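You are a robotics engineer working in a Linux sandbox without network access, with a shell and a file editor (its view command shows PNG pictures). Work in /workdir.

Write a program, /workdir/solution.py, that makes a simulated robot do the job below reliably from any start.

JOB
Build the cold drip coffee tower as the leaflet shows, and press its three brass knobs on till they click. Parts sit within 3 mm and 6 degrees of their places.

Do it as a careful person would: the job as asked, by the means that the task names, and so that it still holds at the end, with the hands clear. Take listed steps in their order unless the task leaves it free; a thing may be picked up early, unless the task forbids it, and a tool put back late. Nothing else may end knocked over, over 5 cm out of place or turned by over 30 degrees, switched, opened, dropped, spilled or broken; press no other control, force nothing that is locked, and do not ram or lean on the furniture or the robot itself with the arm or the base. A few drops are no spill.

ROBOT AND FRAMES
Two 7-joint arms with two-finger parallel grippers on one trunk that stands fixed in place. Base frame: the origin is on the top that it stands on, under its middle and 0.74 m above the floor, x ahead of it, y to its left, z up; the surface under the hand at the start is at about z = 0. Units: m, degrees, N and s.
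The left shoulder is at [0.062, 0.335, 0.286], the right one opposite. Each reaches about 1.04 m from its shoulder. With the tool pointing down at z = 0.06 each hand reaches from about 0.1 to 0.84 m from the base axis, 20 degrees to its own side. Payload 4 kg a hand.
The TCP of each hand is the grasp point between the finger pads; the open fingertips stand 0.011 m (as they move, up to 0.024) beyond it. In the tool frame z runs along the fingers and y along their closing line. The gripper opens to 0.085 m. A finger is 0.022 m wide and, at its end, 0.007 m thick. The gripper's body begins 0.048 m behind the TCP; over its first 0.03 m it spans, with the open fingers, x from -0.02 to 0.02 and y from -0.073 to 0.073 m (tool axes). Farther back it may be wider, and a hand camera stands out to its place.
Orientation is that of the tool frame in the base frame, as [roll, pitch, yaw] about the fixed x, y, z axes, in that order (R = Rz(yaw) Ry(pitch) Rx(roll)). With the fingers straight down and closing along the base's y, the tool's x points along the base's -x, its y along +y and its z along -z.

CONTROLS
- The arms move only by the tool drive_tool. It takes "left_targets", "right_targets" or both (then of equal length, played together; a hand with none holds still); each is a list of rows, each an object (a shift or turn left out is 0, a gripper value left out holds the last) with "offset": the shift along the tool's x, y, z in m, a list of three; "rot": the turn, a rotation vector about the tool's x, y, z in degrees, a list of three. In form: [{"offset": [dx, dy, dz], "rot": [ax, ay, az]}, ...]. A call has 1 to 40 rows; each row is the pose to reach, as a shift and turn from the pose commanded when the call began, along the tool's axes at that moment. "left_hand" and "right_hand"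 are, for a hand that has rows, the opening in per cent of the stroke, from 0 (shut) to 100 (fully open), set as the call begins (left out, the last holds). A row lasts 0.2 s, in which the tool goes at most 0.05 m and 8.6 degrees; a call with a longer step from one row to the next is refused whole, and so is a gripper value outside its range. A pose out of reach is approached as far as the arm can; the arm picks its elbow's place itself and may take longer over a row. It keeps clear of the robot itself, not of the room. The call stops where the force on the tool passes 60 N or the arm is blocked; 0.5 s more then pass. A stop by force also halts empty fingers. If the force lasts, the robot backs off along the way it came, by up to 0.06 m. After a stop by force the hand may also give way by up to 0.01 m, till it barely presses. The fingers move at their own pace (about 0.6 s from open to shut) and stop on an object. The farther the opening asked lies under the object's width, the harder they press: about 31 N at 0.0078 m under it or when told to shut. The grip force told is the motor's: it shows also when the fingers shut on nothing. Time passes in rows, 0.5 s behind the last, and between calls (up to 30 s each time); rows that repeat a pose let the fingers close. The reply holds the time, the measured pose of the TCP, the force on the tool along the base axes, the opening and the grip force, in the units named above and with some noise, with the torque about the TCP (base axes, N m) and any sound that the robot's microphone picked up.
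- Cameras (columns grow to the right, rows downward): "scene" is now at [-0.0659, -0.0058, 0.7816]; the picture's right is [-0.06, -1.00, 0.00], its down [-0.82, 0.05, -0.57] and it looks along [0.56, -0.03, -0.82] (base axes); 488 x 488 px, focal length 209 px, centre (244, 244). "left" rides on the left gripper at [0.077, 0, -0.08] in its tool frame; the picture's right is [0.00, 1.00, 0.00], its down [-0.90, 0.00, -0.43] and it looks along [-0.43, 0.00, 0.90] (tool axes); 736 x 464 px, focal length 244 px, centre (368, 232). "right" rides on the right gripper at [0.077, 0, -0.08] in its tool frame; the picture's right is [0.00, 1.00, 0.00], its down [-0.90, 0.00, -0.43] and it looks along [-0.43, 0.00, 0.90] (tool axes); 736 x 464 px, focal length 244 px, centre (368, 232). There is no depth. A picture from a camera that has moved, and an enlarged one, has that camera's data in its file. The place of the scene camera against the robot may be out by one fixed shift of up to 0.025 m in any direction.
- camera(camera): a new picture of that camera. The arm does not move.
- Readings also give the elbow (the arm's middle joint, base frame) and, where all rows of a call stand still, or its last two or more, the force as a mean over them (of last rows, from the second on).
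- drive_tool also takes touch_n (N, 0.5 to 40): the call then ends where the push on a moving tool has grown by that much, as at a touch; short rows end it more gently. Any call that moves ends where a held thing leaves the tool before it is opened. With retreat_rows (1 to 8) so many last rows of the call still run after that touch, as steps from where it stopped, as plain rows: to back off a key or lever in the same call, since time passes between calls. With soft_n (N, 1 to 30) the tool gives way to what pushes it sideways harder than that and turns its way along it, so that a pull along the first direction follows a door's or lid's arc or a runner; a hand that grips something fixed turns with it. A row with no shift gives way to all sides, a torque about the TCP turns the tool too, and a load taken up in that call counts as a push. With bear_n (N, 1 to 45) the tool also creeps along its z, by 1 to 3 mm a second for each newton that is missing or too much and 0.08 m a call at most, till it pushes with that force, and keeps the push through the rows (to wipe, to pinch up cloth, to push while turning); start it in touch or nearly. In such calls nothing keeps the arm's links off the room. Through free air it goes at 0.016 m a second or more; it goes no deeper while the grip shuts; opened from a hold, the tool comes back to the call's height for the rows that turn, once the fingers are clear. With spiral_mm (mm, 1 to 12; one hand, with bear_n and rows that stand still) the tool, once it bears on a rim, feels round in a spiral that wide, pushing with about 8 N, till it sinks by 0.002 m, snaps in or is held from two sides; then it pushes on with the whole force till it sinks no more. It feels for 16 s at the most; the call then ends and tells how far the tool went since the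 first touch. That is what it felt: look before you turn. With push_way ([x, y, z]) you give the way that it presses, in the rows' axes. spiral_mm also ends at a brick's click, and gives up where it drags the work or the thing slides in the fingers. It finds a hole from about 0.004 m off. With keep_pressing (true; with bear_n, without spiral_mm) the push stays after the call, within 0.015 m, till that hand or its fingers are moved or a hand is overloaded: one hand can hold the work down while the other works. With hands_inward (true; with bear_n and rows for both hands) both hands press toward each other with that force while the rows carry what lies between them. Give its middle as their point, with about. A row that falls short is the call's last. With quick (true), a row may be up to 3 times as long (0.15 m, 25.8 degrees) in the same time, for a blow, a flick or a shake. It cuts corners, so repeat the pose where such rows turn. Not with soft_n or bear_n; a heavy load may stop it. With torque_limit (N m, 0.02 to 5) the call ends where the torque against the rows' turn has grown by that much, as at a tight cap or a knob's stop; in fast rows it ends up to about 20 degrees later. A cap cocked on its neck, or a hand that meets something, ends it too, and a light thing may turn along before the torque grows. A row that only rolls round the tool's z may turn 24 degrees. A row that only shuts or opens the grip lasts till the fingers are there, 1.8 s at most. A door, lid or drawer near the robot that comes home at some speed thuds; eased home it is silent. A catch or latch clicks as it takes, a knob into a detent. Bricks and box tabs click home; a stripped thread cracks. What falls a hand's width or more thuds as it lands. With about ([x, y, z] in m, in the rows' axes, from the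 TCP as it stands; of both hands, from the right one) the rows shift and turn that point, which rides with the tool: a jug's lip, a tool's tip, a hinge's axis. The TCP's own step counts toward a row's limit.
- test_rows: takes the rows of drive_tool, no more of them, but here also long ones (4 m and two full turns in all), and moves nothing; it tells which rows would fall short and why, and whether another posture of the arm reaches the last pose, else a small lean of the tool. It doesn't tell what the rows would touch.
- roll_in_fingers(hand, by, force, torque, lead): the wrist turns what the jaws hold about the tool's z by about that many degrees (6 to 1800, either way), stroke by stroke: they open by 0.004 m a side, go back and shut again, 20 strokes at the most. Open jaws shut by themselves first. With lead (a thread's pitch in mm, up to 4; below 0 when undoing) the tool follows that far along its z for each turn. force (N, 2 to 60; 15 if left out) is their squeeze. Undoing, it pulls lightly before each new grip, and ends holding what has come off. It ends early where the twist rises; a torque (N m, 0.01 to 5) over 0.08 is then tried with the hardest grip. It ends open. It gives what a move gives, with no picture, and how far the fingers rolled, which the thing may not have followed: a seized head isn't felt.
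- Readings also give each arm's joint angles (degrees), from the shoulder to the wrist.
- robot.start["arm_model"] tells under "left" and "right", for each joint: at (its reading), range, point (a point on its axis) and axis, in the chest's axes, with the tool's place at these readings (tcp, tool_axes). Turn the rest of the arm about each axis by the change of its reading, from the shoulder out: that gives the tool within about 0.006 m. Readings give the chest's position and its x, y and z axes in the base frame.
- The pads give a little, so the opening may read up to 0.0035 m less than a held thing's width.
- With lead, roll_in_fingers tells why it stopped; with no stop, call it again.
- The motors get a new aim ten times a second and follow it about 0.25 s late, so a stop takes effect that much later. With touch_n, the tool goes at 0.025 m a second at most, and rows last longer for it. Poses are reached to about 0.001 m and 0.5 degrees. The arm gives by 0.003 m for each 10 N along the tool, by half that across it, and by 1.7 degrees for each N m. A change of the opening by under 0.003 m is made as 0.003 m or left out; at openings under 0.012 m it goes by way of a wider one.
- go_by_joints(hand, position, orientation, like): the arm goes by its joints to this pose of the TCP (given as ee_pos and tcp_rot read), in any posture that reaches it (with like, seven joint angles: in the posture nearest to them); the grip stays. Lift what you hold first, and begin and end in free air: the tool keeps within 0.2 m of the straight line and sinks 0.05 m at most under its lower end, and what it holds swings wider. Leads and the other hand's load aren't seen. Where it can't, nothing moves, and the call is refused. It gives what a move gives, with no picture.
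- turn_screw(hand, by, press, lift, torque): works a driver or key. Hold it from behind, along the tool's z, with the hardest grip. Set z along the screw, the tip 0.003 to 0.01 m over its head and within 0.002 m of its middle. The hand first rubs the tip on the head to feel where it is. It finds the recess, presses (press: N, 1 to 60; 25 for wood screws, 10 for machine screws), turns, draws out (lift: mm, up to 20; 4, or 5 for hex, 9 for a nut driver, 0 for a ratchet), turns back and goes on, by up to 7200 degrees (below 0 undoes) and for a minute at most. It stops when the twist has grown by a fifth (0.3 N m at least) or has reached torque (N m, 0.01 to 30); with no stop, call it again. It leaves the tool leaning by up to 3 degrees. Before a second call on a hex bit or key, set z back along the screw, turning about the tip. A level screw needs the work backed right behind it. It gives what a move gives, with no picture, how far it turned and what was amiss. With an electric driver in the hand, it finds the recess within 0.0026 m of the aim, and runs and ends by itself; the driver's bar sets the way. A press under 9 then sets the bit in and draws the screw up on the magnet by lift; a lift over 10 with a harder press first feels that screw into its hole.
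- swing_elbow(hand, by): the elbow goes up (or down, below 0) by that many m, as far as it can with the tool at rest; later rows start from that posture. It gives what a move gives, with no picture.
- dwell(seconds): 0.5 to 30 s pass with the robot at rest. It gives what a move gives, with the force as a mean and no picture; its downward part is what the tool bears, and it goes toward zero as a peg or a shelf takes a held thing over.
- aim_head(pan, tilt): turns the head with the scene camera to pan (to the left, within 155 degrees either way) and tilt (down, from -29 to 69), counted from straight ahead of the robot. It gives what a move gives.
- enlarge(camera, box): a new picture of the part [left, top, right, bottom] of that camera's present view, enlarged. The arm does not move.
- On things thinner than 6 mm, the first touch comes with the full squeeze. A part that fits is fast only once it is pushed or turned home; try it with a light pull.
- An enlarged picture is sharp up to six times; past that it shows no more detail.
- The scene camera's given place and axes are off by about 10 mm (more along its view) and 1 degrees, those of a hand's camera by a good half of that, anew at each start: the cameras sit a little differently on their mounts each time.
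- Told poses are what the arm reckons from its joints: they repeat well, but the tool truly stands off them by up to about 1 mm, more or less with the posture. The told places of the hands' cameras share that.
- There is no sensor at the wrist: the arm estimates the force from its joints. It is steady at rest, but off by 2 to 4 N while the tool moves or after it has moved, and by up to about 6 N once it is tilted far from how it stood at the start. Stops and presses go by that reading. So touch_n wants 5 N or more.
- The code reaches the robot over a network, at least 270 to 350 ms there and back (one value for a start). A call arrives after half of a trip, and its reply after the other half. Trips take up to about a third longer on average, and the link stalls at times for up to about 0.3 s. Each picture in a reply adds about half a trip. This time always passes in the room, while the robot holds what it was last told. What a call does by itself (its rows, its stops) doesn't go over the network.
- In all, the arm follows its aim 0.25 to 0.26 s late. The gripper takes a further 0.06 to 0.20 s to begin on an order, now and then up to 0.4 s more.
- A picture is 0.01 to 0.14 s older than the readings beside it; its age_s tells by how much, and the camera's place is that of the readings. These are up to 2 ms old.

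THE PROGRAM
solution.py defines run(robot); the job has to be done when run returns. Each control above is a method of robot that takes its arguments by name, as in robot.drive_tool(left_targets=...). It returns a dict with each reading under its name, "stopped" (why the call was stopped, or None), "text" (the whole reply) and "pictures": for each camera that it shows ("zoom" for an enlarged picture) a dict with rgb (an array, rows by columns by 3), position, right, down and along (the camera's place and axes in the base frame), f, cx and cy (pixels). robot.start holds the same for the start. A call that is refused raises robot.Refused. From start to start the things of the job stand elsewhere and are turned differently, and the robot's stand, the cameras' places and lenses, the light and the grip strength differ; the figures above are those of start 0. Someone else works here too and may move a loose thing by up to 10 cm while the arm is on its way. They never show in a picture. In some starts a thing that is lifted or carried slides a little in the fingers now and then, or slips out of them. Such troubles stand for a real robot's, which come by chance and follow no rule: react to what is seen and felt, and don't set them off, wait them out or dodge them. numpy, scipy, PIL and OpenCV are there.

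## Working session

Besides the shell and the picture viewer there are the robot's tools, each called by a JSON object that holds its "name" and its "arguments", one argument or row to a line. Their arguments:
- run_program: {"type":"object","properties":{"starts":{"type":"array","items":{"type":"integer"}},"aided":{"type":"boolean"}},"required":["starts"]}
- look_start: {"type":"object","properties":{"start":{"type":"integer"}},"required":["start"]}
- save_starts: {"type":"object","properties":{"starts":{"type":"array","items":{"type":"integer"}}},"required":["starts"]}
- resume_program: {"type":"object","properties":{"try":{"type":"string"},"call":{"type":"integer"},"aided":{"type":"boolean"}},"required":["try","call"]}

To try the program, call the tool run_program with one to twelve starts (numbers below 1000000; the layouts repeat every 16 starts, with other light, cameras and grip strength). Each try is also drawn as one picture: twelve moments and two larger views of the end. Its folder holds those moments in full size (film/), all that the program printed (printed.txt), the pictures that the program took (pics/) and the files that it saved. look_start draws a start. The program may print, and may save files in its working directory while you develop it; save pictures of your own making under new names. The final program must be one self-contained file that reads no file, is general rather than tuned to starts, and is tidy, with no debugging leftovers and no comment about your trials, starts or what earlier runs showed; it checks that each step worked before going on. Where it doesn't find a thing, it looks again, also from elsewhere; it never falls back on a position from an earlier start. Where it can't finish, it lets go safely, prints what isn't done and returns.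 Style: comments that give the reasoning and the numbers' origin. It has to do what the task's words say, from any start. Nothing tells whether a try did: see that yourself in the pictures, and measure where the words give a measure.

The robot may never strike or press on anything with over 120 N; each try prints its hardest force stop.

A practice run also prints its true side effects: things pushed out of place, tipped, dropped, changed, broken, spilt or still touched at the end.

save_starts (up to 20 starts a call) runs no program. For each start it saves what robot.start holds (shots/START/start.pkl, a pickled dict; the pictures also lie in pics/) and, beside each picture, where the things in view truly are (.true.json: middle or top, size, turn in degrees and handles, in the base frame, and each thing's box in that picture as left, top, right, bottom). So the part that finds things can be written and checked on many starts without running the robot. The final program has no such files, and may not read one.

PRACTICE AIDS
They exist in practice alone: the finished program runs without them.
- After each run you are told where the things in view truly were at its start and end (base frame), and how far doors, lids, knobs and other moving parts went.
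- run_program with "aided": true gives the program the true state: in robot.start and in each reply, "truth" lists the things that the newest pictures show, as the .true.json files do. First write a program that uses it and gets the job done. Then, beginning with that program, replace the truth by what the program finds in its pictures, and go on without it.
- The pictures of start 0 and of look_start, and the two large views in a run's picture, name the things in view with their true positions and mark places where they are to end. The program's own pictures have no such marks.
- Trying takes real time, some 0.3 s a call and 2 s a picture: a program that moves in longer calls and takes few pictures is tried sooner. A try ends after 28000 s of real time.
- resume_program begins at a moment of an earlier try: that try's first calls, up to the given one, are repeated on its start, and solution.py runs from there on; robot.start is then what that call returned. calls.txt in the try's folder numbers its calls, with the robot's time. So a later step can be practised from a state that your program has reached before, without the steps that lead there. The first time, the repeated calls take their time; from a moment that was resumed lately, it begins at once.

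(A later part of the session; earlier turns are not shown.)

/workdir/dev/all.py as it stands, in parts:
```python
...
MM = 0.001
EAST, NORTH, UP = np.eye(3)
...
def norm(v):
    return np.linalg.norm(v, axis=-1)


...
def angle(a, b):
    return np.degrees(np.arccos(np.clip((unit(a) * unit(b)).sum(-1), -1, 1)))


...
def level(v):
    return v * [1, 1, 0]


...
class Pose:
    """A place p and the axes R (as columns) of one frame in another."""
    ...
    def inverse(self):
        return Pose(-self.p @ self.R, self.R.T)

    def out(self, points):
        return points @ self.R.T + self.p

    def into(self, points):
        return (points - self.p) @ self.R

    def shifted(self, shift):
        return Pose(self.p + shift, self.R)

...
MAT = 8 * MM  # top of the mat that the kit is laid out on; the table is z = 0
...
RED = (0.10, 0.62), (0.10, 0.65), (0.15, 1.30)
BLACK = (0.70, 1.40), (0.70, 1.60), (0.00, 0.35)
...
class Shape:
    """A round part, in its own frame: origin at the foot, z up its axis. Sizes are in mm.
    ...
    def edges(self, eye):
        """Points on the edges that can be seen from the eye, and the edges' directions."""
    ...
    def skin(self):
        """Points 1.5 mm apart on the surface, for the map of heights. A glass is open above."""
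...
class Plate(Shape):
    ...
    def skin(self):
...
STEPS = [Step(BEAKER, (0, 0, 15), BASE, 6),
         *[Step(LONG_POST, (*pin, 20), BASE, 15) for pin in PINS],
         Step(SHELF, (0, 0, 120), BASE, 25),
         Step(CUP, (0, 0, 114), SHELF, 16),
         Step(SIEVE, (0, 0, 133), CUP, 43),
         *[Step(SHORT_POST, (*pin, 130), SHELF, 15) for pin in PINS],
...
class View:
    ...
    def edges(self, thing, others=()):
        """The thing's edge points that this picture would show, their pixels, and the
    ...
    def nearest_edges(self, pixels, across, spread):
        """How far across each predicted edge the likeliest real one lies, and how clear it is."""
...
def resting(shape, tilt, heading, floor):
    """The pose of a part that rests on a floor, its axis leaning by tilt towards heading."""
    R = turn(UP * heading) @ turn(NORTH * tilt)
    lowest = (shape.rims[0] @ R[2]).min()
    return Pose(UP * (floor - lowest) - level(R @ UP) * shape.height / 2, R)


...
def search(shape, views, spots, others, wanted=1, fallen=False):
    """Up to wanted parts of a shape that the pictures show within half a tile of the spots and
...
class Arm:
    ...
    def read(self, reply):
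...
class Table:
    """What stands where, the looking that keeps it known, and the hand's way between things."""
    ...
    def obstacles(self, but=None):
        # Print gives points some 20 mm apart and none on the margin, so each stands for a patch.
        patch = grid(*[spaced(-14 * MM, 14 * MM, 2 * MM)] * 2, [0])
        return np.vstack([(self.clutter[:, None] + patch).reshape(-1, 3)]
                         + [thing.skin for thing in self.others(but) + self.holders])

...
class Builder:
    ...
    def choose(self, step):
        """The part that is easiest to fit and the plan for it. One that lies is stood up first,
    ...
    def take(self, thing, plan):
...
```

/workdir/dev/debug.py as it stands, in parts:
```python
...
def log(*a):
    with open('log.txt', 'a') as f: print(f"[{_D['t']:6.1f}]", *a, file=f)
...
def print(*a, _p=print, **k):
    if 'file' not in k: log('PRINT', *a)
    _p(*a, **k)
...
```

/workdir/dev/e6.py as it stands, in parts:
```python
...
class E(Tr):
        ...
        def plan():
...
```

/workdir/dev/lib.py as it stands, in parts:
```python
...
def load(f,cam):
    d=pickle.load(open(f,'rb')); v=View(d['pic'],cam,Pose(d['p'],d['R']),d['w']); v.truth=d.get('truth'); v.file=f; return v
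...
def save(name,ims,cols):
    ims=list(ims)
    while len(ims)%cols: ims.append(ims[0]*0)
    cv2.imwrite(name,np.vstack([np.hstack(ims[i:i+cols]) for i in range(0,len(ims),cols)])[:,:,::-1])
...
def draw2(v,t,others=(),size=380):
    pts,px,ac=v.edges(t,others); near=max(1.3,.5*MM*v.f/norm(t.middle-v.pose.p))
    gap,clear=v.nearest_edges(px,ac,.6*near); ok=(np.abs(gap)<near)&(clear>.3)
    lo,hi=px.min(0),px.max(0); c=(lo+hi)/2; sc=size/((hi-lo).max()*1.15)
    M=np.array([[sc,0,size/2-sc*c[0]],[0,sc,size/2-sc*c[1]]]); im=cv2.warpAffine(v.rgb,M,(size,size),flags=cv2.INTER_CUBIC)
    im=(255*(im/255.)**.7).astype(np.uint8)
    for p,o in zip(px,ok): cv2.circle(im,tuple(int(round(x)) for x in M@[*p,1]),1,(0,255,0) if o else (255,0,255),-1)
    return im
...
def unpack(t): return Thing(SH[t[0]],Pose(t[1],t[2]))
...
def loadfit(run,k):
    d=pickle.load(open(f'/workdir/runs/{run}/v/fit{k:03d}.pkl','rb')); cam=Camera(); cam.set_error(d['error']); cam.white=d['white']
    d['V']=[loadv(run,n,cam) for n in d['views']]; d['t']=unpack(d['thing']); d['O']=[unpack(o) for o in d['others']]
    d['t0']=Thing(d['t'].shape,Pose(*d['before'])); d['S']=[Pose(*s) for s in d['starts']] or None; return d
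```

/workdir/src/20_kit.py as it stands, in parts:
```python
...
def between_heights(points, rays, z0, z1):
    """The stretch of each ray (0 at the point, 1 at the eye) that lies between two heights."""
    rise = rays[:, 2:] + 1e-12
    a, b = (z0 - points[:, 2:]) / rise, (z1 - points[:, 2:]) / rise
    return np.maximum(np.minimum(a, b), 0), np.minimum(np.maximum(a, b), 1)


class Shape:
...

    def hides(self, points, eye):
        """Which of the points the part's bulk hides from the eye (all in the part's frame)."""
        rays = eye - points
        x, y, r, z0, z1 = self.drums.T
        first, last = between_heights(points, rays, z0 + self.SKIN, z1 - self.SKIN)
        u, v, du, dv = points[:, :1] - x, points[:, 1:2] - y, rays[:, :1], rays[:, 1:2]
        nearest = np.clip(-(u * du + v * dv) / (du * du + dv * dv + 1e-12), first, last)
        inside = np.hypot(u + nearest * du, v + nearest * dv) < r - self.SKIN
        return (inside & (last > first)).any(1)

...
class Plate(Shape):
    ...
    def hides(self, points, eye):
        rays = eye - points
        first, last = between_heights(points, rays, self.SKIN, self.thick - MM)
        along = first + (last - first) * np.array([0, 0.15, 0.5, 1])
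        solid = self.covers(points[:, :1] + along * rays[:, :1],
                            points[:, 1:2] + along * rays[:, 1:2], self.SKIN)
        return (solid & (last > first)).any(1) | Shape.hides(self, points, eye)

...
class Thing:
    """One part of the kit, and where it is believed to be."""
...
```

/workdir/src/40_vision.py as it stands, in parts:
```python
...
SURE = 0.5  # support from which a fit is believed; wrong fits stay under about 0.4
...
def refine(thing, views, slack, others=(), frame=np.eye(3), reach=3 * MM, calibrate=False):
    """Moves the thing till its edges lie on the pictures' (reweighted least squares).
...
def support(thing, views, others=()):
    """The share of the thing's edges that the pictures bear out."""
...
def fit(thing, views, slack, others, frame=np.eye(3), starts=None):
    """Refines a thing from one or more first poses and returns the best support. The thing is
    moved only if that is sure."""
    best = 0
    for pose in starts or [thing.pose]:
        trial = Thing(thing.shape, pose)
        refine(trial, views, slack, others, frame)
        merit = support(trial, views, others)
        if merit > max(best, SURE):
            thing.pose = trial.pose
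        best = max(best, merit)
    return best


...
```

View /workdir/pics/sf.png

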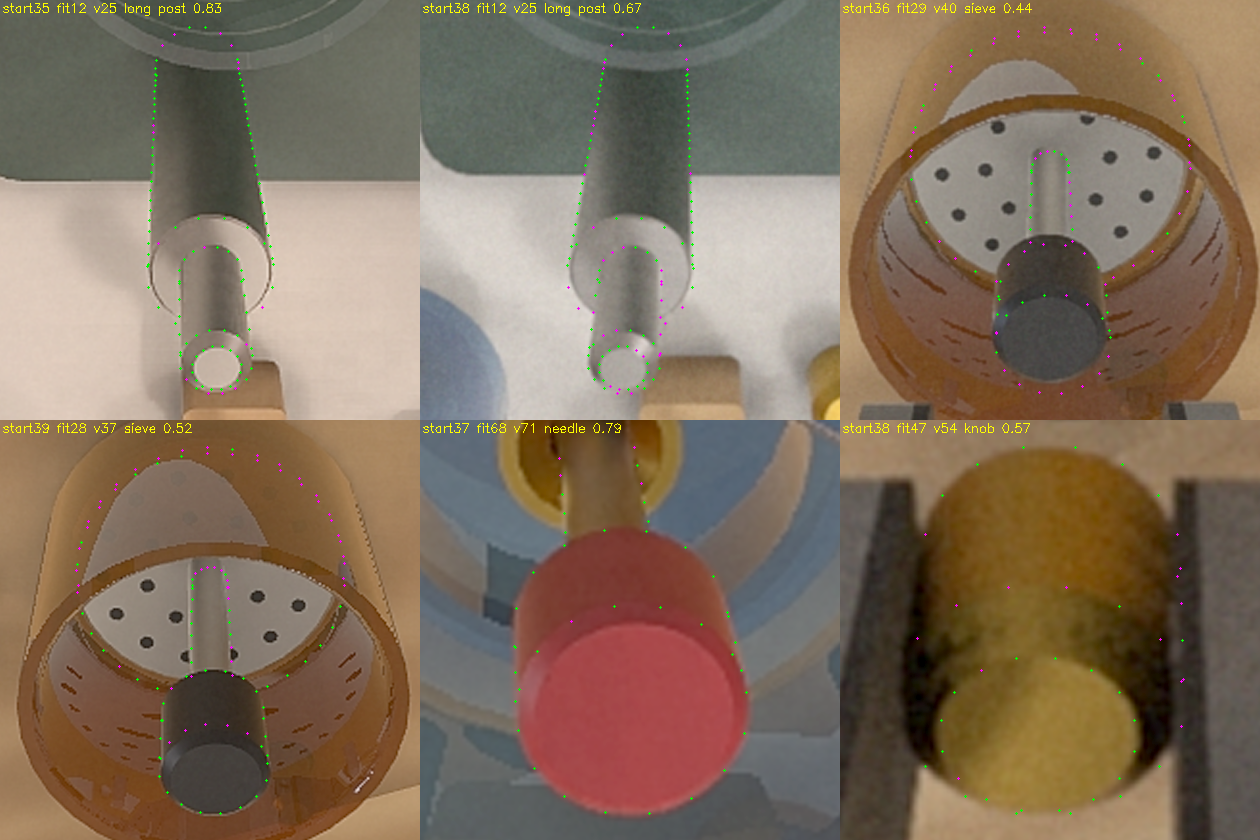

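```bash
cd /workdir && ls runs/014_start37 runs/014_start37/film | head -40; cat runs/014_start37/printed.txt; head -5 runs/014_start37/calls.txt | cut -c1-200; du -sh runs; df -h /workdir | tail -1; for s in 34 35 36 37 38 39 40 41; do echo "== $s"; awk '/CAL/{exit} /^  +0\./{printf "%s |", $0}' runs/014_start$s/log.txt | sed 's/  */ /g; s/\.[0-9]\( \|\]\)/\1/g; s/ post//g' | cut -c1-900; echo; done
```

```text
runs/014_start37:
calls.txt
film
film.png
log.txt
pics
printed.txt
solution.py
v

runs/014_start37/film:
00_0s.png
01_34s.png
02_51s.png
03_101s.png
04_133s.png
05_173s.png
06_207s.png
07_264s.png
08_335s.png
09_425s.png
10_499s.png
11_593s.png
long post: it is not seen in its place
sieve: it slipped out of the fingers
The tower is built.
1 5.6 s drive_tool
2 7.2 s drive_tool
3 12.8 s go_by_joints
4 14.7 s drive_tool
5 15.0 s enlarge
1.6G	runs
/dev/vda        252G  3.0G   79G   4% /
== 34
 0.92 base [ 466 -143 26] tilt 2 | 0.90 shelf [234 115 26] tilt 0 | 0.87 shelf [ 719 -368 27] tilt 0 | 0.87 bowl [489 -8 45] tilt 0 | 0.84 cup [ 745 -202 39] tilt 0 | 0.88 lid [126 75 22] tilt 0 | 0.79 needle [371. -38 44] tilt 0 | 0.87 short [207 -17 60] tilt 0 | 0.86 short [286. -95 61] tilt 0 | 0.85 short [247. -56 61. ] tilt 0 | 0.91 knob [346 -78 17] tilt 0 | 0.88 knob [304 -1 17] tilt 0 | 0.83 knob [375 41 17] tilt 0 | 0.89 sieve [ 588 -225 36] tilt 0 | 0.88 long [ 512 -321 71] tilt 0 | 0.82 long [ 590 -399. 71] tilt 0 | 0.82 long [ 551 -360 71] tilt 0 | 0.75 beaker [635 -91 51] tilt 0 |

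== 35
 0.82 base [ 498 -115. 26] tilt 1 | 0.88 shelf [270 151 27] tilt 0 | 0.87 shelf [ 754 -332 27] tilt 0 | 0.91 bowl [480 64 45] tilt 0 | 0.86 cup [ 803 -200 39] tilt 0 | 0.86 lid [363 211. 23] tilt 0 | 0.76 needle [406 -3. 44] tilt 0 | 0.87 short [321 -59 61] tilt 0 | 0.86 short [243 18 61] tilt 0 | 0.84 short [282 -20 61] tilt 0 | 0.92 knob [355 -25 17] tilt 0 | 0.89 knob [275 35 17] tilt 0 | 0.85 knob [314 18 17] tilt 0 | 0.88 sieve [ 571 -217 36] tilt 0 | 0.88 long [ 547 -285 71] tilt 0 | 0.85 long [ 586 -324 70] tilt 0 | 0.80 long [ 625 -363 70] tilt 0 | 0.63 beaker [ 443 -227 51] tilt 0 |

== 36
 0.83 base [ 494 -109 20] tilt 0 | 0.86 shelf [269 150 27] tilt 0 | 0.83 shelf [ 754 -333 27] tilt 0 | 0.82 bowl [426. 84 46] tilt 0 | 0.79 cup [650 -27 38] tilt 0 | 0.84 lid [447 190. 23] tilt 1 | 0.79 needle [405 -3 44] tilt 0 | 0.84 short [320 -60 61] tilt 0 | 0.83 short [242 17 61] tilt 0 | 0.81 short [281 -21 61] tilt 0 | 0.90 knob [292 48 18] tilt 0 | 0.88 knob [373 -18 18. ] tilt 0 | 0.83 knob [ 377 -113 18] tilt 0 | 0.84 sieve [ 614 -261 36] tilt 0 | 0.86 long [ 547 -286. 71] tilt 0 | 0.84 long [ 625. -363 70] tilt 0 | 0.81 long [ 586. -325. 70] tilt 0 | 0.76 beaker [ 751 -192 51] tilt 0 |

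== 37
 0.83 base [ 501 -108 28] tilt 9 | 0.84 shelf [ 755 -333 27] tilt 0 | 0.82 shelf [270 151. 27] tilt 0 | 0.83 bowl [439 108. 45] tilt 0 | 0.85 cup [ 802. -210 39] tilt 0 | 0.81 lid [ 370 -167 22] tilt 0 | 0.80 needle [407. -3 44] tilt 0 | 0.83 short [243 17 61. ] tilt 0 | 0.82 short [321 -59 61] tilt 0 | 0.78 short [282 -21. 61] tilt 0 | 0.86 knob [350 97 17] tilt 0 | 0.85 knob [477 16 17] tilt 0 | 0.85 knob [415 42 18] tilt 0 | 0.88 sieve [ 453. -243. 36] tilt 0 | 0.87 long [ 548 -286 71. ] tilt 0 | 0.81 long [ 587 -325 70] tilt 0 | 0.80 long [ 626 -364 70] tilt 0 | 0.78 beaker [ 662 -176 50] tilt 0 |

== 38
 0.80 base [468 -65 23. ] tilt 1 | 0.84 shelf [235 186 27] tilt 0 | 0.83 shelf [ 719 -298. 28. ] tilt 0 | 0.80 bowl [428 73 46] tilt 0 | 0.60 cup [ 427 -224 39] tilt 0 | 0.77 lid [532 109. 22] tilt 1 | 0.75 needle [371. 31 44] tilt 0 | 0.82 short [286 -24 61] tilt 0 | 0.81 short [208 53. 61] tilt 0 | 0.79 short [247 14 61] tilt 0 | 0.86 knob [399 143 18] tilt 0 | 0.84 knob [349 2 17] tilt 0 | 0.82 knob [310 137 17] tilt 1 | 0.72 sieve [642 23 34] tilt 20 | 0.82 long [ 590 -328 71] tilt 0 | 0.81 long [ 551 -289 71] tilt 0 | 0.79 long [ 512 -250 71] tilt 0 | 0.59 beaker [ 491 -326 48] tilt 10 |

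== 39
 0.83 base [ 497 -112 25] tilt 1 | 0.89 shelf [270 151 27] tilt 0 | 0.87 shelf [ 755 -333 27] tilt 0 | 0.85 bowl [420 67 46] tilt 0 | 0.89 cup [ 616 -194 38] tilt 0 | 0.85 lid [370. 203 23] tilt 0 | 0.79 needle [406 -3 44] tilt 0 | 0.87 short [321 -59 61] tilt 0 | 0.86 short [243 18 61] tilt 0 | 0.84 short [282 -20 61] tilt 0 | 0.89 knob [ 347 -100. 18. ] tilt 0 | 0.87 knob [301 55 17] tilt 0 | 0.86 knob [359 113 17] tilt 0 | 0.82 sieve [ 432 -261 32] tilt 13 | 0.89 long [ 548. -286 70] tilt 0 | 0.87 long [ 625 -364. 70] tilt 0 | 0.82 long [ 586 -325 70] tilt 0 | 0.78 beaker [673 -53 50] tilt 0 |

== 40
 0.91 base [ 468 -137 16] tilt 1 | 0.84 shelf [ 719 -367 27] tilt 0 | 0.83 shelf [234 115 27] tilt 0 | 0.80 bowl [444 28 46] tilt 0 | 0.82 cup [ 638 -197 38] tilt 0 | 0.84 lid [387 92 22] tilt 1 | 0.76 needle [370 -38 44] tilt 0 | 0.81 short [285 -95 62. ] tilt 0 | 0.81 short [207 -17 61] tilt 0 | 0.79 short [246 -56 61] tilt 0 | 0.84 knob [325. -25 18] tilt 1 | 0.80 knob [294 11 18] tilt 0 | 0.80 knob [368 13 18] tilt 0 | 0.87 sieve [ 751 -260 36] tilt 0 | 0.84 long [ 512 -320 71] tilt 0 | 0.81 long [ 590 -398 70] tilt 0 | 0.80 long [ 551 -359 70] tilt 0 | 0.54 beaker [ 598 -122 51] tilt 1 |

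== 41
 0.80 base [ 507 -113 35. ] tilt 2 | 0.83 shelf [ 755. -334 27. ] tilt 0 | 0.82 shelf [270 149 27] tilt 0 | 0.86 bowl [480 62 45] tilt 0 | 0.76 cup [ 813 -177 38. ] tilt 0 | 0.85 lid [407 168 22] tilt 1 | 0.74 needle [406 -4 44] tilt 0 | 0.81 short [321 -60 61] tilt 0 | 0.80 short [243 16 61] tilt 0 | 0.78 short [282 -22. 61] tilt 0 | 0.88 knob [399 -52 18. ] tilt 0 | 0.82 knob [369 -13 18] tilt 1 | 0.81 knob [449 12. 18] tilt 0 | 0.80 sieve [658 -20 36] tilt 0 | 0.85 long [ 547 -287 71] tilt 0 | 0.80 long [ 625 -365 70] tilt 0 | 0.79 long [ 586 -326 70] tilt 0 | 0.67 beaker [ 593 -230 50] tilt 0 |
```

```bash
cd /workdir && python - <<'EOF'
import pickle,glob
seen={}
for f in sorted(glob.glob('runs/013_start33/v/0*.pkl')):
    for t in pickle.load(open(f,'rb'))['truth'] or []:
        if t['name'] not in seen: seen[t['name']]=1; print(t['name'],t['size'],t['foot_top_z'])
EOF
python - <<'EOF'
def sub(p,a,b):
    p='/workdir/'+p; s=open(p).read(); assert s.count(a)==1,(p,a,s.count(a)); open(p,'w').write(s.replace(a,b))
sub('src/20_kit.py','''    def hides(self, points, eye):
        if self.shape.glass:
            return np.zeros(len(points), bool)
        return self.shape.hides(self.pose.into(points), self.pose.into(eye))

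''','''    def hides(self, points, eye):
        """Edges are too faint through a glass's wall to count, but not through its mouth."""
        shape, points, eye = self.shape, self.pose.into(points), self.pose.into(eye)
        hidden = shape.hides(points, eye)
        if shape.glass:
            at_rim = points + (eye - points) * between_heights(points, eye - points, -1, shape.height)[1]
            hidden &= (norm(level(at_rim)) > shape.radius - 2.5 * MM) | (points[:, 2] < 0) | (norm(level(points)) > shape.radius)
        return hidden
''')
sub('src/40_vision.py','''    """Refines a thing from one or more first poses and returns the best support. The thing is
    moved only if that is sure."""
    best = 0
    for pose in starts or [thing.pose]:
        trial = Thing(thing.shape, pose)
        refine(trial, views, slack, others, frame)
        merit = support(trial, views, others)
        if merit > max(best, SURE):
            thing.pose = trial.pose
        best = max(best, merit)
    return best
''','''    """Refines a thing from one or more first poses, the likeliest first, and returns its
    support. The thing is moved only if that is sure."""
    best = 0
    for pose in starts or [thing.pose]:
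        trial = Thing(thing.shape, pose)
        refine(trial, views, slack, others, frame)
        merit = support(trial, views, others)
        # One picture tells depth poorly, so a less likely pose has to be clearly better.
        if merit > (best + 0.06 if best > SURE else best):
            best = merit
            if best > SURE:
                thing.pose = trial.pose
    return best
''')
EOF
cd dev; cat > t12.py <<'EOF'
from lib import *
for a in sys.argv[1:]:
    run,k=a.split(':'); d=loadfit('014_start'+run,int(k)); V,O=d['V'],d['O']; out=[]
    for s in d['S']:
        u=Thing(d['t'].shape,s); refine(u,V,d['slack'],O,d['frame']); out.append(f"{support(u,V,O):.2f} {(u.middle-d['t0'].middle)*1e3}")
    print(a,d['t'].shape.name,*out,sep=' | ')
EOF
OMP_NUM_THREADS=1 python t12.py 35:12 36:12 37:12 38:12 36:29 39:28 38:29 37:56 35:31 41:26 38:47 37:66 37:68
```

```text
long post [0.016, 0.016, 0.125] [0.008, 0.133]
short post [0.016, 0.016, 0.106] [0.008, 0.114]
tower shelf [0.124, 0.096, 0.01] [0.022, 0.032]
coffee beaker [0.056, 0.056, 0.084] [0.008, 0.092]
amber grounds cup [0.054, 0.054, 0.062] [0.008, 0.07]
spreader sieve [0.045, 0.045, 0.058] [0.008, 0.066]
blue water bowl [0.058, 0.058, 0.076] [0.008, 0.084]
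valve needle [0.014, 0.014, 0.07] [0.01, 0.08]
bowl lid [0.058, 0.058, 0.028] [0.008, 0.036]
brass knob [0.018, 0.018, 0.019] [0.008, 0.027]
35:12 | long post | 0.86 [-0.01  0.57 -0.26] | 0.86 [0.54 0.11 3.83] | 0.54 [-0.3   0.82 15.52]
36:12 | long post | 0.77 [ 0.59  0.14 -0.48] | 0.78 [ 1.28 -0.73  4.33] | 0.49 [ 0.23  0.67 14.14]
37:12 | long post | 0.86 [-0.52 -0.37 -0.15] | 0.84 [ 0.2  -0.98  3.88] | 0.52 [-0.91 -0.1  14.66]
38:12 | long post | 0.71 [-0.36  0.14 -0.44] | 0.71 [ 0.24 -0.52  4.4 ] | 0.51 [-0.87  0.75 15.47]
36:29 | sieve | 0.77 [ 0.5   0.69 -1.4 ] | 0.24 [ 1.92 -1.63 21.23] | 0.35 [ 2.36 -0.43 44.51]
39:28 | sieve | 0.80 [ 0.43  0.28 -1.25] | 0.27 [-0.94 -1.26 22.99] | 0.42 [ 4.53  0.87 45.94]
38:29 | sieve | 0.87 [ 0.09  0.91 -2.39] | 0.75 [ 1.54  0.46 19.5 ] | 0.49 [ 1.39 -0.12 45.32]
37:56 | knob | 0.87 [-0.02 -0.68  0.84] | 0.87 [ 0.66 -0.13  2.47] | 0.63 [2.81 2.   9.11]
35:31 | short post | 0.51 [-0.91 -0.12 -2.97] | 0.72 [-1.05 -0.14 -9.24] | 0.71 [-1.2  -0.22 -9.47] | 0.54 [ -1.47  -0.35 -13.61]
41:26 | sieve | 0.84 [ 0.92 -0.   -5.63] | 0.85 [ 0.81 -0.03 -5.97] | 0.86 [ 0.71 -0.08 -6.32] | 0.61 [  0.87  -0.06 -14.52]
38:47 | knob | 0.55 [-0.31  0.21  0.22] | 0.57 [-0.75  0.13 -0.34] | 0.33 [  0.81   0.33 -13.33] | 0.35 [ -0.14   0.07 -15.15]
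37:66 | needle | 0.75 [-0.25  0.5   0.54] | 0.74 [-0.43  0.4   0.05] | 0.53 [ -0.39   0.49 -11.42] | 0.54 [ -1.03   0.18 -14.27]
37:68 | needle | 0.79 [ 2.52  0.57 -0.2 ] | 0.34 [ 0.98 -0.73  8.04] | 0.26 [-0.59  2.79 15.73]
```

```bash
cd /workdir/dev && cat > t13.py <<'EOF'
from lib import *
def pre(name):
    out=[]
    for run in sorted(glob.glob('/workdir/runs/014*')):
        run=run.split('/')[-1]; L=open(f'/workdir/runs/{run}/log.txt').read()
        m=re.search(r'===== '+name+r' \d+\n.*?FIT(\d+)',L,re.S); d=loadfit(run,int(m[1]))
        if d['t'].tilt<3: out.append(d)
    return out
def score(make,x,D,floor):
    s=make(*x); tot=[]
    for d in D:
        t=Thing(s,Pose([*d['t'].pose.p[:2],floor])); refine(t,d['V'],[.002,.002,.0004,.05,.05,1],d['O'],reach=.001)
        v=d['V'][0]; p,px,ac=v.edges(t,d['O']); g,c=v.nearest_edges(px,ac,2.)
        tot.append((np.minimum(c/.5,1)*np.exp(-.5*(g/1.)**2)).mean())
    return np.mean(tot)
def tune(name,make,x,floor):
    D=pre(name); x=np.array(x,float); best=score(make,x,D,floor); print(name,x,round(best,3))
    for it in range(3):
        for i in range(len(x)):
            for s in (.5,-.5):
                while True:
                    y=x.copy(); y[i]+=s; m=score(make,y,D,floor)
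                    if m>best+.001: best,x=m,y
                    else: break
    print('   ->',x,round(best,3),flush=True)
    t=Thing(make(*x),Pose([*D[0]['t'].pose.p[:2],floor])); refine(t,D[0]['V'],[.002,.002,.0004,.05,.05,1],D[0]['O'],reach=.001)
    return draw2(D[0]['V'][0],t,D[0]['O'],500)
ims=[tune('sieve',lambda a,b,c,r,s:Shape('s',BLACK,[(22.5,0,a),(s,a,b),(7,b,c)],[(r,58)]),[2.5,44,57,6,3],MAT),
tune('needle',lambda b,c,r:Shape('s',RED,[(3,0,b),(7,b,c)],[(r,70)],sunk=21),[57,69,6],MAT+.002),
tune('knob',lambda c,r:Shape('s',RED,[(9,0,c)],[(r,19)]),[16,6],MAT)]
save('/workdir/pics/sf.png',ims,3)
EOF
OMP_NUM_THREADS=1 python t13.py
```

```text
sieve [ 2.5 44.  57.   6.   3. ] 0.731
   -> [ 2.5 43.  56.5  6.   3. ] 0.755
needle [57. 69.  6.] 0.704
   -> [56. 69.  6.] 0.756
knob [16.  6.] 0.811
   -> [16.  6.] 0.811
```

View /workdir/pics/sf.png

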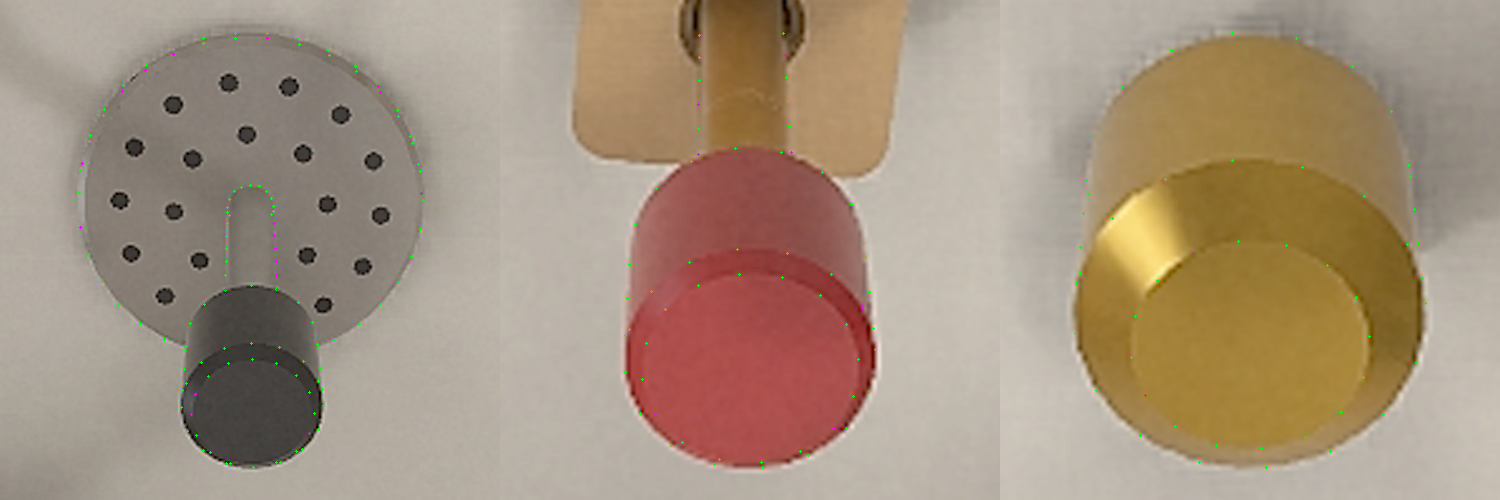

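```bash
cd /workdir && cat > dev/ed.py <<'EOF'
def sub(p,a,b):
    import glob
    p=glob.glob(f'/workdir/src/{p}*')[0] if '/' not in p else '/workdir/'+p
    s=open(p).read(); assert s.count(a)==1,(p,a,s.count(a)); open(p,'w').write(s.replace(a,b))
EOF
cd dev && python - <<'EOF'
from ed import sub
sub('20','''SIEVE = Shape('sieve', BLACK, [(22.5, 0, 2.5), (3, 2.5, 44), (7, 44, 57.5)], key=2,
              grips=[(14, 44, 57.5, 54.5)], fallen=(106,))''','''SIEVE = Shape('sieve', BLACK, [(22.5, 0, 2.5), (3, 2.5, 43), (7, 43, 57)], [(6, 58)], key=2,
              grips=[(14, 43, 57, 54.5)], fallen=(106,))''')
sub('20','''NEEDLE = Shape('needle', RED, [(3, 0, 57), (7, 57, 69.5)], key=1, grips=[(14, 57, 69.5, 67)],
               fallen=(86,), sunk=21)''','''NEEDLE = Shape('needle', RED, [(3, 0, 56), (7, 56, 69)], [(6, 70)], key=1,
               grips=[(14, 56, 69, 67)], fallen=(86,), sunk=21)''')
sub('20','''            at_rim = points + (eye - points) * between_heights(points, eye - points, -1, shape.height)[1]
            hidden &= (norm(level(at_rim)) > shape.radius - 2.5 * MM) | (points[:, 2] < 0) | (norm(level(points)) > shape.radius)
''','''            ends = between_heights(points, eye - points, 0, shape.height)
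            first, last = (norm(level(points + end * (eye - points))) for end in ends)
            hidden &= (first > shape.radius) | (last > shape.radius - 2.5 * MM)
''')
sub('80',"[1.5 * MM, 0.4 * MM, 4 * MM, 0.7, 2.5, 1]","[1.5 * MM, 1 * MM, 4 * MM, 0.7, 2.5, 1]")
EOF
cat > t14.py <<'EOF'
from lib import *
import time
def states(run):
    out={}
    for f in sorted(glob.glob(f'/workdir/runs/{run}/v/state*.pkl')):
        d=pickle.load(open(f,'rb')); out.setdefault(len(d['tower'])-1,d)
    return out
def builder(d):
    B=Builder.__new__(Builder); T=B.table=Table(None)
    T.tower,T.loose,T.holders=([unpack(t) for t in d[k]] for k in ('tower','loose','holders')); T.clutter,T.bare=d['clutter'],d['bare']
    return B,T
def show(B,step,thing):
    t0=time.time()
    try: th,plan,entry,final=B.choose(step)
    except Mishap as e: return None,f'NONE {time.time()-t0:.0f}s'
    leave=plan.goal@plan.hold.pose.inverse(); h=plan.hold
    return (plan,final),f"c{plan.cost:4.1f} h{h.cost:.1f} w{h.width*1e3:.0f} pitch {angle(-h.pose.axis,UP):3.0f} fin{final*1} tilt {angle(plan.take.axis,-UP):2.0f}/{angle(leave.axis,-UP):2.0f} goal{angle(plan.goal.axis,UP):3.0f} {time.time()-t0:.0f}s"
if __name__=='__main__':
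    rng=np.random.default_rng(int(sys.argv[1])); runs=sorted(r.split('/')[-1] for r in glob.glob('/workdir/runs/014*'))
    for i in map(int,sys.argv[3:]):
      step=STEPS[i]
      for tilt in step.shape.fallen if step.shape.round else (0,):
        for rep in range(int(sys.argv[2])):
            run=rng.choice(runs); B,T=builder(states(run)[i]); same=[t for t in T.loose if t.shape is step.shape]; old=same[0]
            T.loose.remove(old); tree=cKDTree(T.obstacles()[::3,:2]); rest=same[1:]
            for _ in range(200):
                spot=old.middle+rng.uniform(0,.8)*(T.tower[0].middle-old.middle)+rng.normal(0,.04,3)
                t=Thing(step.shape,resting(step.shape,tilt,rng.uniform(0,360),MAT).shifted(level(spot)))
                gap=tree.query(t.skin[::5,:2])[0].min()
                if gap>.001: break
            T.loose.append(t)
            # only the fallen one is offered
            T.holders+=rest; T.loose=[x for x in T.loose if x not in rest]
            r,s=show(B,step,t); more=''
            if r and not r[1]:
                T.loose.remove(t); t=Thing(t.shape,r[0].goal); T.loose.append(t); more=' => '+show(B,step,t)[1]
            print(i,step.shape.name,tilt,run[-2:],f'gap {gap*1e3:3.0f}',s,more,flush=True)
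EOF
(OMP_NUM_THREADS=1 timeout 560 python t14.py 0 4 0 1 3 4 5 6 > /tmp/a.txt 2>&1 &  OMP_NUM_THREADS=1 timeout 560 python t14.py 1 4 7 9 12 14 15 16 > /tmp/b.txt 2>&1; wait); cat /tmp/a.txt /tmp/b.txt
```

```text
0 beaker 90 40 gap   8 c 9.4 h0.0 w56 pitch  75 fin0 tilt 18/75 goal  0 4s  => c 0.0 h0.0 w56 pitch   0 fin1 tilt  0/ 0 goal  0 0s
0 beaker 90 39 gap   7 c 9.5 h0.0 w56 pitch  75 fin0 tilt 18/75 goal  0 3s  => c 0.0 h0.0 w56 pitch   0 fin1 tilt  0/ 0 goal  0 0s
0 beaker 90 39 gap  29 c15.1 h4.4 w56 pitch  90 fin0 tilt  0/90 goal  0 7s  => c 1.7 h0.0 w56 pitch  10 fin1 tilt 10/10 goal  0 0s
0 beaker 90 34 gap  52 c 7.6 h0.0 w56 pitch  60 fin0 tilt 30/60 goal  0 1s  => c 0.0 h0.0 w56 pitch   0 fin1 tilt  0/ 0 goal  0 0s
0 beaker 180 39 gap  28 c 9.8 h1.4 w56 pitch 110 fin0 tilt 70/20 goal 90 20s  => c 7.7 h0.0 w56 pitch  45 fin1 tilt 45/45 goal  0 1s
0 beaker 180 41 gap  68 c10.5 h2.8 w56 pitch 135 fin0 tilt 45/45 goal 90 23s  => c20.5 h11.3 w56 pitch  75 fin0 tilt 33/75 goal  0 9s
0 beaker 180 34 gap  49 c 9.2 h1.4 w56 pitch 110 fin0 tilt 70/20 goal 90 20s  => c 8.5 h0.0 w56 pitch  45 fin0 tilt 46/45 goal  0 1s
0 beaker 180 34 gap  27 c10.7 h3.0 w56 pitch 135 fin0 tilt 45/45 goal 90 25s  => c 9.1 h1.4 w56 pitch  90 fin0 tilt  0/90 goal  0 4s
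1 long post 90 41 gap  14 c13.6 h5.8 w16 pitch  45 fin0 tilt 45/45 goal  0 10s  => c 1.5 h0.0 w16 pitch   0 fin1 tilt  0/ 0 goal  0 1s
1 long post 90 36 gap  11 c25.2 h11.3 w16 pitch  75 fin0 tilt 18/75 goal  0 10s  => c 1.5 h0.0 w16 pitch   0 fin1 tilt  0/ 0 goal  0 1s
1 long post 90 39 gap   2 c16.6 h5.8 w16 pitch  90 fin0 tilt  0/90 goal  0 12s  => c 1.5 h0.0 w16 pitch   0 fin1 tilt  0/ 0 goal  0 0s
1 long post 90 36 gap  38 c10.7 h3.0 w16 pitch  75 fin0 tilt 15/75 goal  0 5s  => c 1.5 h0.0 w16 pitch   0 fin1 tilt  0/ 0 goal  0 1s
3 long post 90 38 gap   2 c10.8 h3.0 w16 pitch  75 fin0 tilt 15/75 goal  0 2s  => c 4.8 h2.8 w16 pitch  10 fin1 tilt 10/10 goal  0 1s
3 long post 90 40 gap  22 c16.5 h5.8 w16 pitch  90 fin0 tilt  0/90 goal  0 7s  => c 1.6 h0.0 w16 pitch   0 fin1 tilt  0/ 0 goal  0 1s
3 long post 90 39 gap   4 c10.8 h3.0 w16 pitch  90 fin0 tilt  0/90 goal  0 5s  => c 3.3 h0.0 w16 pitch  10 fin1 tilt 10/10 goal  0 1s
3 long post 90 39 gap   4 c15.6 h7.3 w16 pitch  90 fin1 tilt  0/90 goal  0 8s 
4 shelf 0 38 gap   0 c22.9 h10.5 w41 pitch   0 fin1 tilt  0/ 0 goal  0 1s 
4 shelf 0 41 gap  24 c10.8 h10.5 w41 pitch   0 fin1 tilt  0/ 0 goal  0 0s 
4 shelf 0 36 gap  32 c10.8 h10.5 w41 pitch   0 fin1 tilt  0/ 0 goal  0 0s 
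4 shelf 0 38 gap   7 c10.8 h10.5 w41 pitch   0 fin1 tilt  0/ 0 goal  0 0s 
5 cup 90 37 gap  82 c 7.6 h0.0 w54 pitch  60 fin1 tilt 30/60 goal  0 1s 
5 cup 90 38 gap  59 c 7.7 h0.0 w54 pitch  75 fin1 tilt 15/75 goal  0 1s 
5 cup 90 36 gap  72 c 7.7 h0.0 w54 pitch  75 fin1 tilt 15/75 goal  0 1s 
5 cup 90 39 gap   6 NONE 16s 
5 cup 180 34 gap  28 c 7.7 h0.0 w54 pitch 160 fin0 tilt 20/70 goal 90 14s  => c 7.6 h0.0 w54 pitch  75 fin1 tilt 15/75 goal  0 1s
5 cup 180 41 gap  16 c 7.6 h0.0 w54 pitch 135 fin0 tilt 45/45 goal 90 8s  => c 7.7 h0.0 w54 pitch  75 fin1 tilt 15/75 goal  0 1s
5 cup 180 39 gap  39 c 7.7 h0.0 w54 pitch 160 fin0 tilt 20/70 goal 90 15s  => c 7.6 h0.0 w54 pitch  75 fin1 tilt 15/75 goal  0 1s
5 cup 180 40 gap  43 c 7.7 h0.0 w54 pitch 160 fin0 tilt 20/70 goal 90 15s  => c 7.6 h0.0 w54 pitch  75 fin1 tilt 15/75 goal  0 1s
6 sieve 106 40 gap  88 NONE 10s 
6 sieve 106 35 gap  29 NONE 9s 
6 sieve 106 40 gap  37 c16.8 h7.9 w14 pitch  90 fin1 tilt 16/90 goal  0 6s 
6 sieve 106 37 gap  28 NONE 11s 
7 short post 90 37 gap   4 NONE 12s 
7 short post 90 38 gap  10 NONE 11s 
7 short post 90 37 gap   3 NONE 11s 
7 short post 90 38 gap   2 NONE 10s 
9 short post 90 38 gap  20 c10.7 h3.0 w16 pitch  90 fin1 tilt  0/90 goal  0 3s 
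9 short post 90 40 gap   8 c11.4 h3.0 w16 pitch  75 fin1 tilt 15/75 goal  0 5s 
9 short post 90 34 gap   3 NONE 13s 
9 short post 90 39 gap   5 NONE 15s 
12 knob 90 39 gap  19 NONE 10s 
12 knob 90 36 gap   7 NONE 14s 
12 knob 90 41 gap   3 NONE 11s 
12 knob 90 35 gap  13 c10.7 h1.5 w18 pitch  90 fin1 tilt  0/90 goal  0 2s 
12 knob 180 40 gap   9 NONE 19s 
12 knob 180 36 gap  16 NONE 20s 
12 knob 180 39 gap  12 NONE 18s 
12 knob 180 39 gap  39 NONE 18s 
14 bowl 90 39 gap  47 c 7.7 h0.0 w58 pitch  75 fin1 tilt 15/75 goal  0 1s 
14 bowl 90 40 gap   6 c 7.7 h0.0 w58 pitch  75 fin0 tilt 15/75 goal  0 1s  => c 0.0 h0.0 w58 pitch   0 fin1 tilt  0/ 0 goal  0 0s
14 bowl 90 34 gap   7 c15.0 h4.5 w58 pitch  90 fin1 tilt 30/90 goal  0 9s 
14 bowl 90 34 gap  30 c 8.0 h0.0 w58 pitch  75 fin1 tilt 18/75 goal  0 1s 
14 bowl 180 34 gap  40 c 7.7 h0.0 w58 pitch 135 fin0 tilt 45/45 goal 90 15s  => c 7.7 h0.0 w58 pitch  75 fin0 tilt 15/75 goal  0 1s
14 bowl 180 36 gap  28 c 7.7 h0.0 w58 pitch 135 fin0 tilt 45/45 goal 90 15s  => c 7.7 h0.0 w58 pitch  75 fin1 tilt 15/75 goal  0 1s
14 bowl 180 41 gap   8 c 8.5 h0.0 w58 pitch 135 fin0 tilt 45/45 goal 90 18s  => c11.3 h2.8 w58 pitch  90 fin0 tilt 10/90 goal  0 2s
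14 bowl 180 34 gap  14 c12.0 h4.3 w58 pitch 160 fin0 tilt 20/70 goal 90 29s  => c 7.6 h0.0 w58 pitch  45 fin0 tilt 45/45 goal  0 1s
15 needle 86 36 gap  50 c 3.7 h3.0 w14 pitch  90 fin0 tilt  4/ 4 goal 86 8s  => c 3.7 h3.0 w14 pitch  90 fin0 tilt  4/ 4 goal 86 6s
15 needle 86 37 gap  13 c 5.2 h3.0 w14 pitch  90 fin0 tilt  4/ 4 goal 86 8s  => c 3.7 h3.0 w14 pitch  90 fin0 tilt  4/ 4 goal 86 8s
15 needle 86 41 gap  25 c 6.6 h4.4 w14 pitch  90 fin0 tilt  4/ 4 goal 86 9s  => c 3.7 h3.0 w14 pitch  90 fin0 tilt  4/ 4 goal 86 9s
15 needle 86 35 gap   6 c15.5 h11.8 w14 pitch  90 fin0 tilt  4/ 4 goal 86 11s  => c 3.7 h3.0 w14 pitch  90 fin0 tilt  4/ 4 goal 86 6s
16 lid 143 39 gap  39 c26.1 h8.0 w58 pitch  90 fin1 tilt 53/90 goal  0 28s 
16 lid 143 34 gap   4 NONE 34s 
16 lid 143 39 gap  36 NONE 31s 
16 lid 143 35 gap  70 NONE 24s 
16 lid 180 40 gap  45 NONE 43s 
16 lid 180 41 gap  68 NONE 47s 
```

```bash
cd /workdir/dev && ls ../shots/1 ../shots/1/pics | head -12; cat > t15.py <<'EOF'
from t14 import *
import json
for run in sorted(sum((glob.glob(f'/workdir/runs/{r}*') for r in sys.argv[1:]),[])):
    s=int(run.split('start')[1]); L=[]
    for f in glob.glob(f'/workdir/shots/{s%16}/pics/*.true.json'):
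        j=json.load(open(f)); L+=j if isinstance(j,list) else j['things']
    d=states(run.split('/')[-1])[0]; out=[]
    for t in map(unpack,d['loose']+d['tower']):
        c=[norm(level(t.middle-k['centre'])) for k in L if NAMES.get(k['name']) is t.shape]
        if not c or min(c)>.004: out.append(f"{t.shape.name} {t.middle*1e3} {min(c)*1e3 if c else -1:.0f}")
    print(s,out)
EOF
OMP_NUM_THREADS=1 python t15.py 013 014; grep -n -i -B3 -A3 "left the tool" ../runs/010_start24/*.txt | cut -c1-260 | head -30
```

```text
../shots/1:
pics
start.pkl

../shots/1/pics:
000_left.json
000_left.png
000_left.true.json
000_right.json
000_right.png
000_right.true.json
000_scene.json
33 ['knob [350.81 102.16  17.83] 57', 'base [429.42 -36.87  25.  ] -1']
34 ['knob [304.33  -1.91  17.46] 84', 'base [ 464.96 -142.51   25.  ] -1']
35 ['knob [275.34  35.82  17.55] 43', 'base [ 500.4  -106.88   25.01] -1']
36 ['knob [292.28  48.63  18.21] 106', 'base [ 499.66 -107.25   25.  ] -1']
37 ['knob [415.44  42.06  18.09] 67', 'base [ 500.8  -107.28   25.01] -1']
38 ['knob [310.86 137.32  17.88] 88', 'base [465.19 -71.94  25.  ] -1']
39 ['knob [347.76 -99.97  17.97] 162', 'base [ 500.58 -106.99   25.01] -1']
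40 ['knob [324.97 -25.86  18.14] 59', 'knob [294.57  11.57  18.28] 74', 'base [ 464.65 -141.98   24.99] -1']
41 ['knob [449.61  12.    18.15] 81', 'base [ 500.53 -108.18   25.02] -1']
../runs/010_start24/log.txt-73-shot 13_lift [ 0.6159 -0.403   0.2338] 0.101
../runs/010_start24/log.txt-74-   T [('long post', [0.551, -0.362, 0.12], 0)]
../runs/010_start24/log.txt-75-lift [ 0.5524 -0.36    0.2783] err [-1.  -0.1  0.2] [-0.31  0.08  0.21] F [2.3, 2.1, -1.3] w 0.0133 2.3 None 2.1 []
../runs/010_start24/log.txt:76:carry [ 0.4425 -0.0975  0.2783] err [ 1.055e+02 -2.550e+02 -1.000e-01] [ 0.22 -0.05 11.1 ] F [1.9, 1.0, -1.8] w 0.0 15.9 stopped in row 1 (right hand): the held thing left the tool; the commanded pose is now the measured one 0.9 
../runs/010_start24/log.txt-77-LOST
../runs/010_start24/log.txt-78- [ 0.548  -0.3525  0.2782] err [0.  0.2 0.2] [ 0.22 -0.05 11.1 ] F [2.3, 1.1, -1.8] w 0.0851 0.1 None 2.6 []
../runs/010_start24/log.txt-79-shot 14_lost [ 0.6118 -0.3958  0.3584] 0.128
--
../runs/010_start24/log.txt-164-   T []
../runs/010_start24/log.txt-165-down [0.3509 0.2158 0.0604] err [-105.   -69.7  -16.1] [ 0.17 -1.7  10.71] F [-0.5, 5.7, 6.9] w 0.0642 2.9 None 4.2 []
../runs/010_start24/log.txt-166-shut [0.3509 0.2158 0.0604] err [-103.2  -70.9   -8.6] [ 0.61 -2.6  10.21] F [-1.8, 0.2, 21.3] w 0.0399 22.2 None 2.1 []
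../runs/010_start24/log.txt:167:lift0 [0.3509 0.2158 0.1104] err [-105.   -74.5  -33.6] [-0.5  -1.7  10.31] F [2.2, 1.5, -1.1] w 0.0 18.6 stopped in row 3 (right hand): the held thing left the tool; the commanded pose is now the measured one 1.2 ['stopped in r
../runs/010_start24/log.txt-168-shot 28_lift [0.2835 0.0758 0.1588] 0.1
../runs/010_start24/log.txt-169-   T [('tower she', [0.283, 0.149, 0.024], 10)]
../runs/010_start24/log.txt-170-lift [0.3509 0.2158 0.2224] err [-19.4  17.8   1.9] [-0.59 -1.52 10.21] F [-0.5, 1.6, -1.0] w 0.0 18.8 None 2.3 []
```

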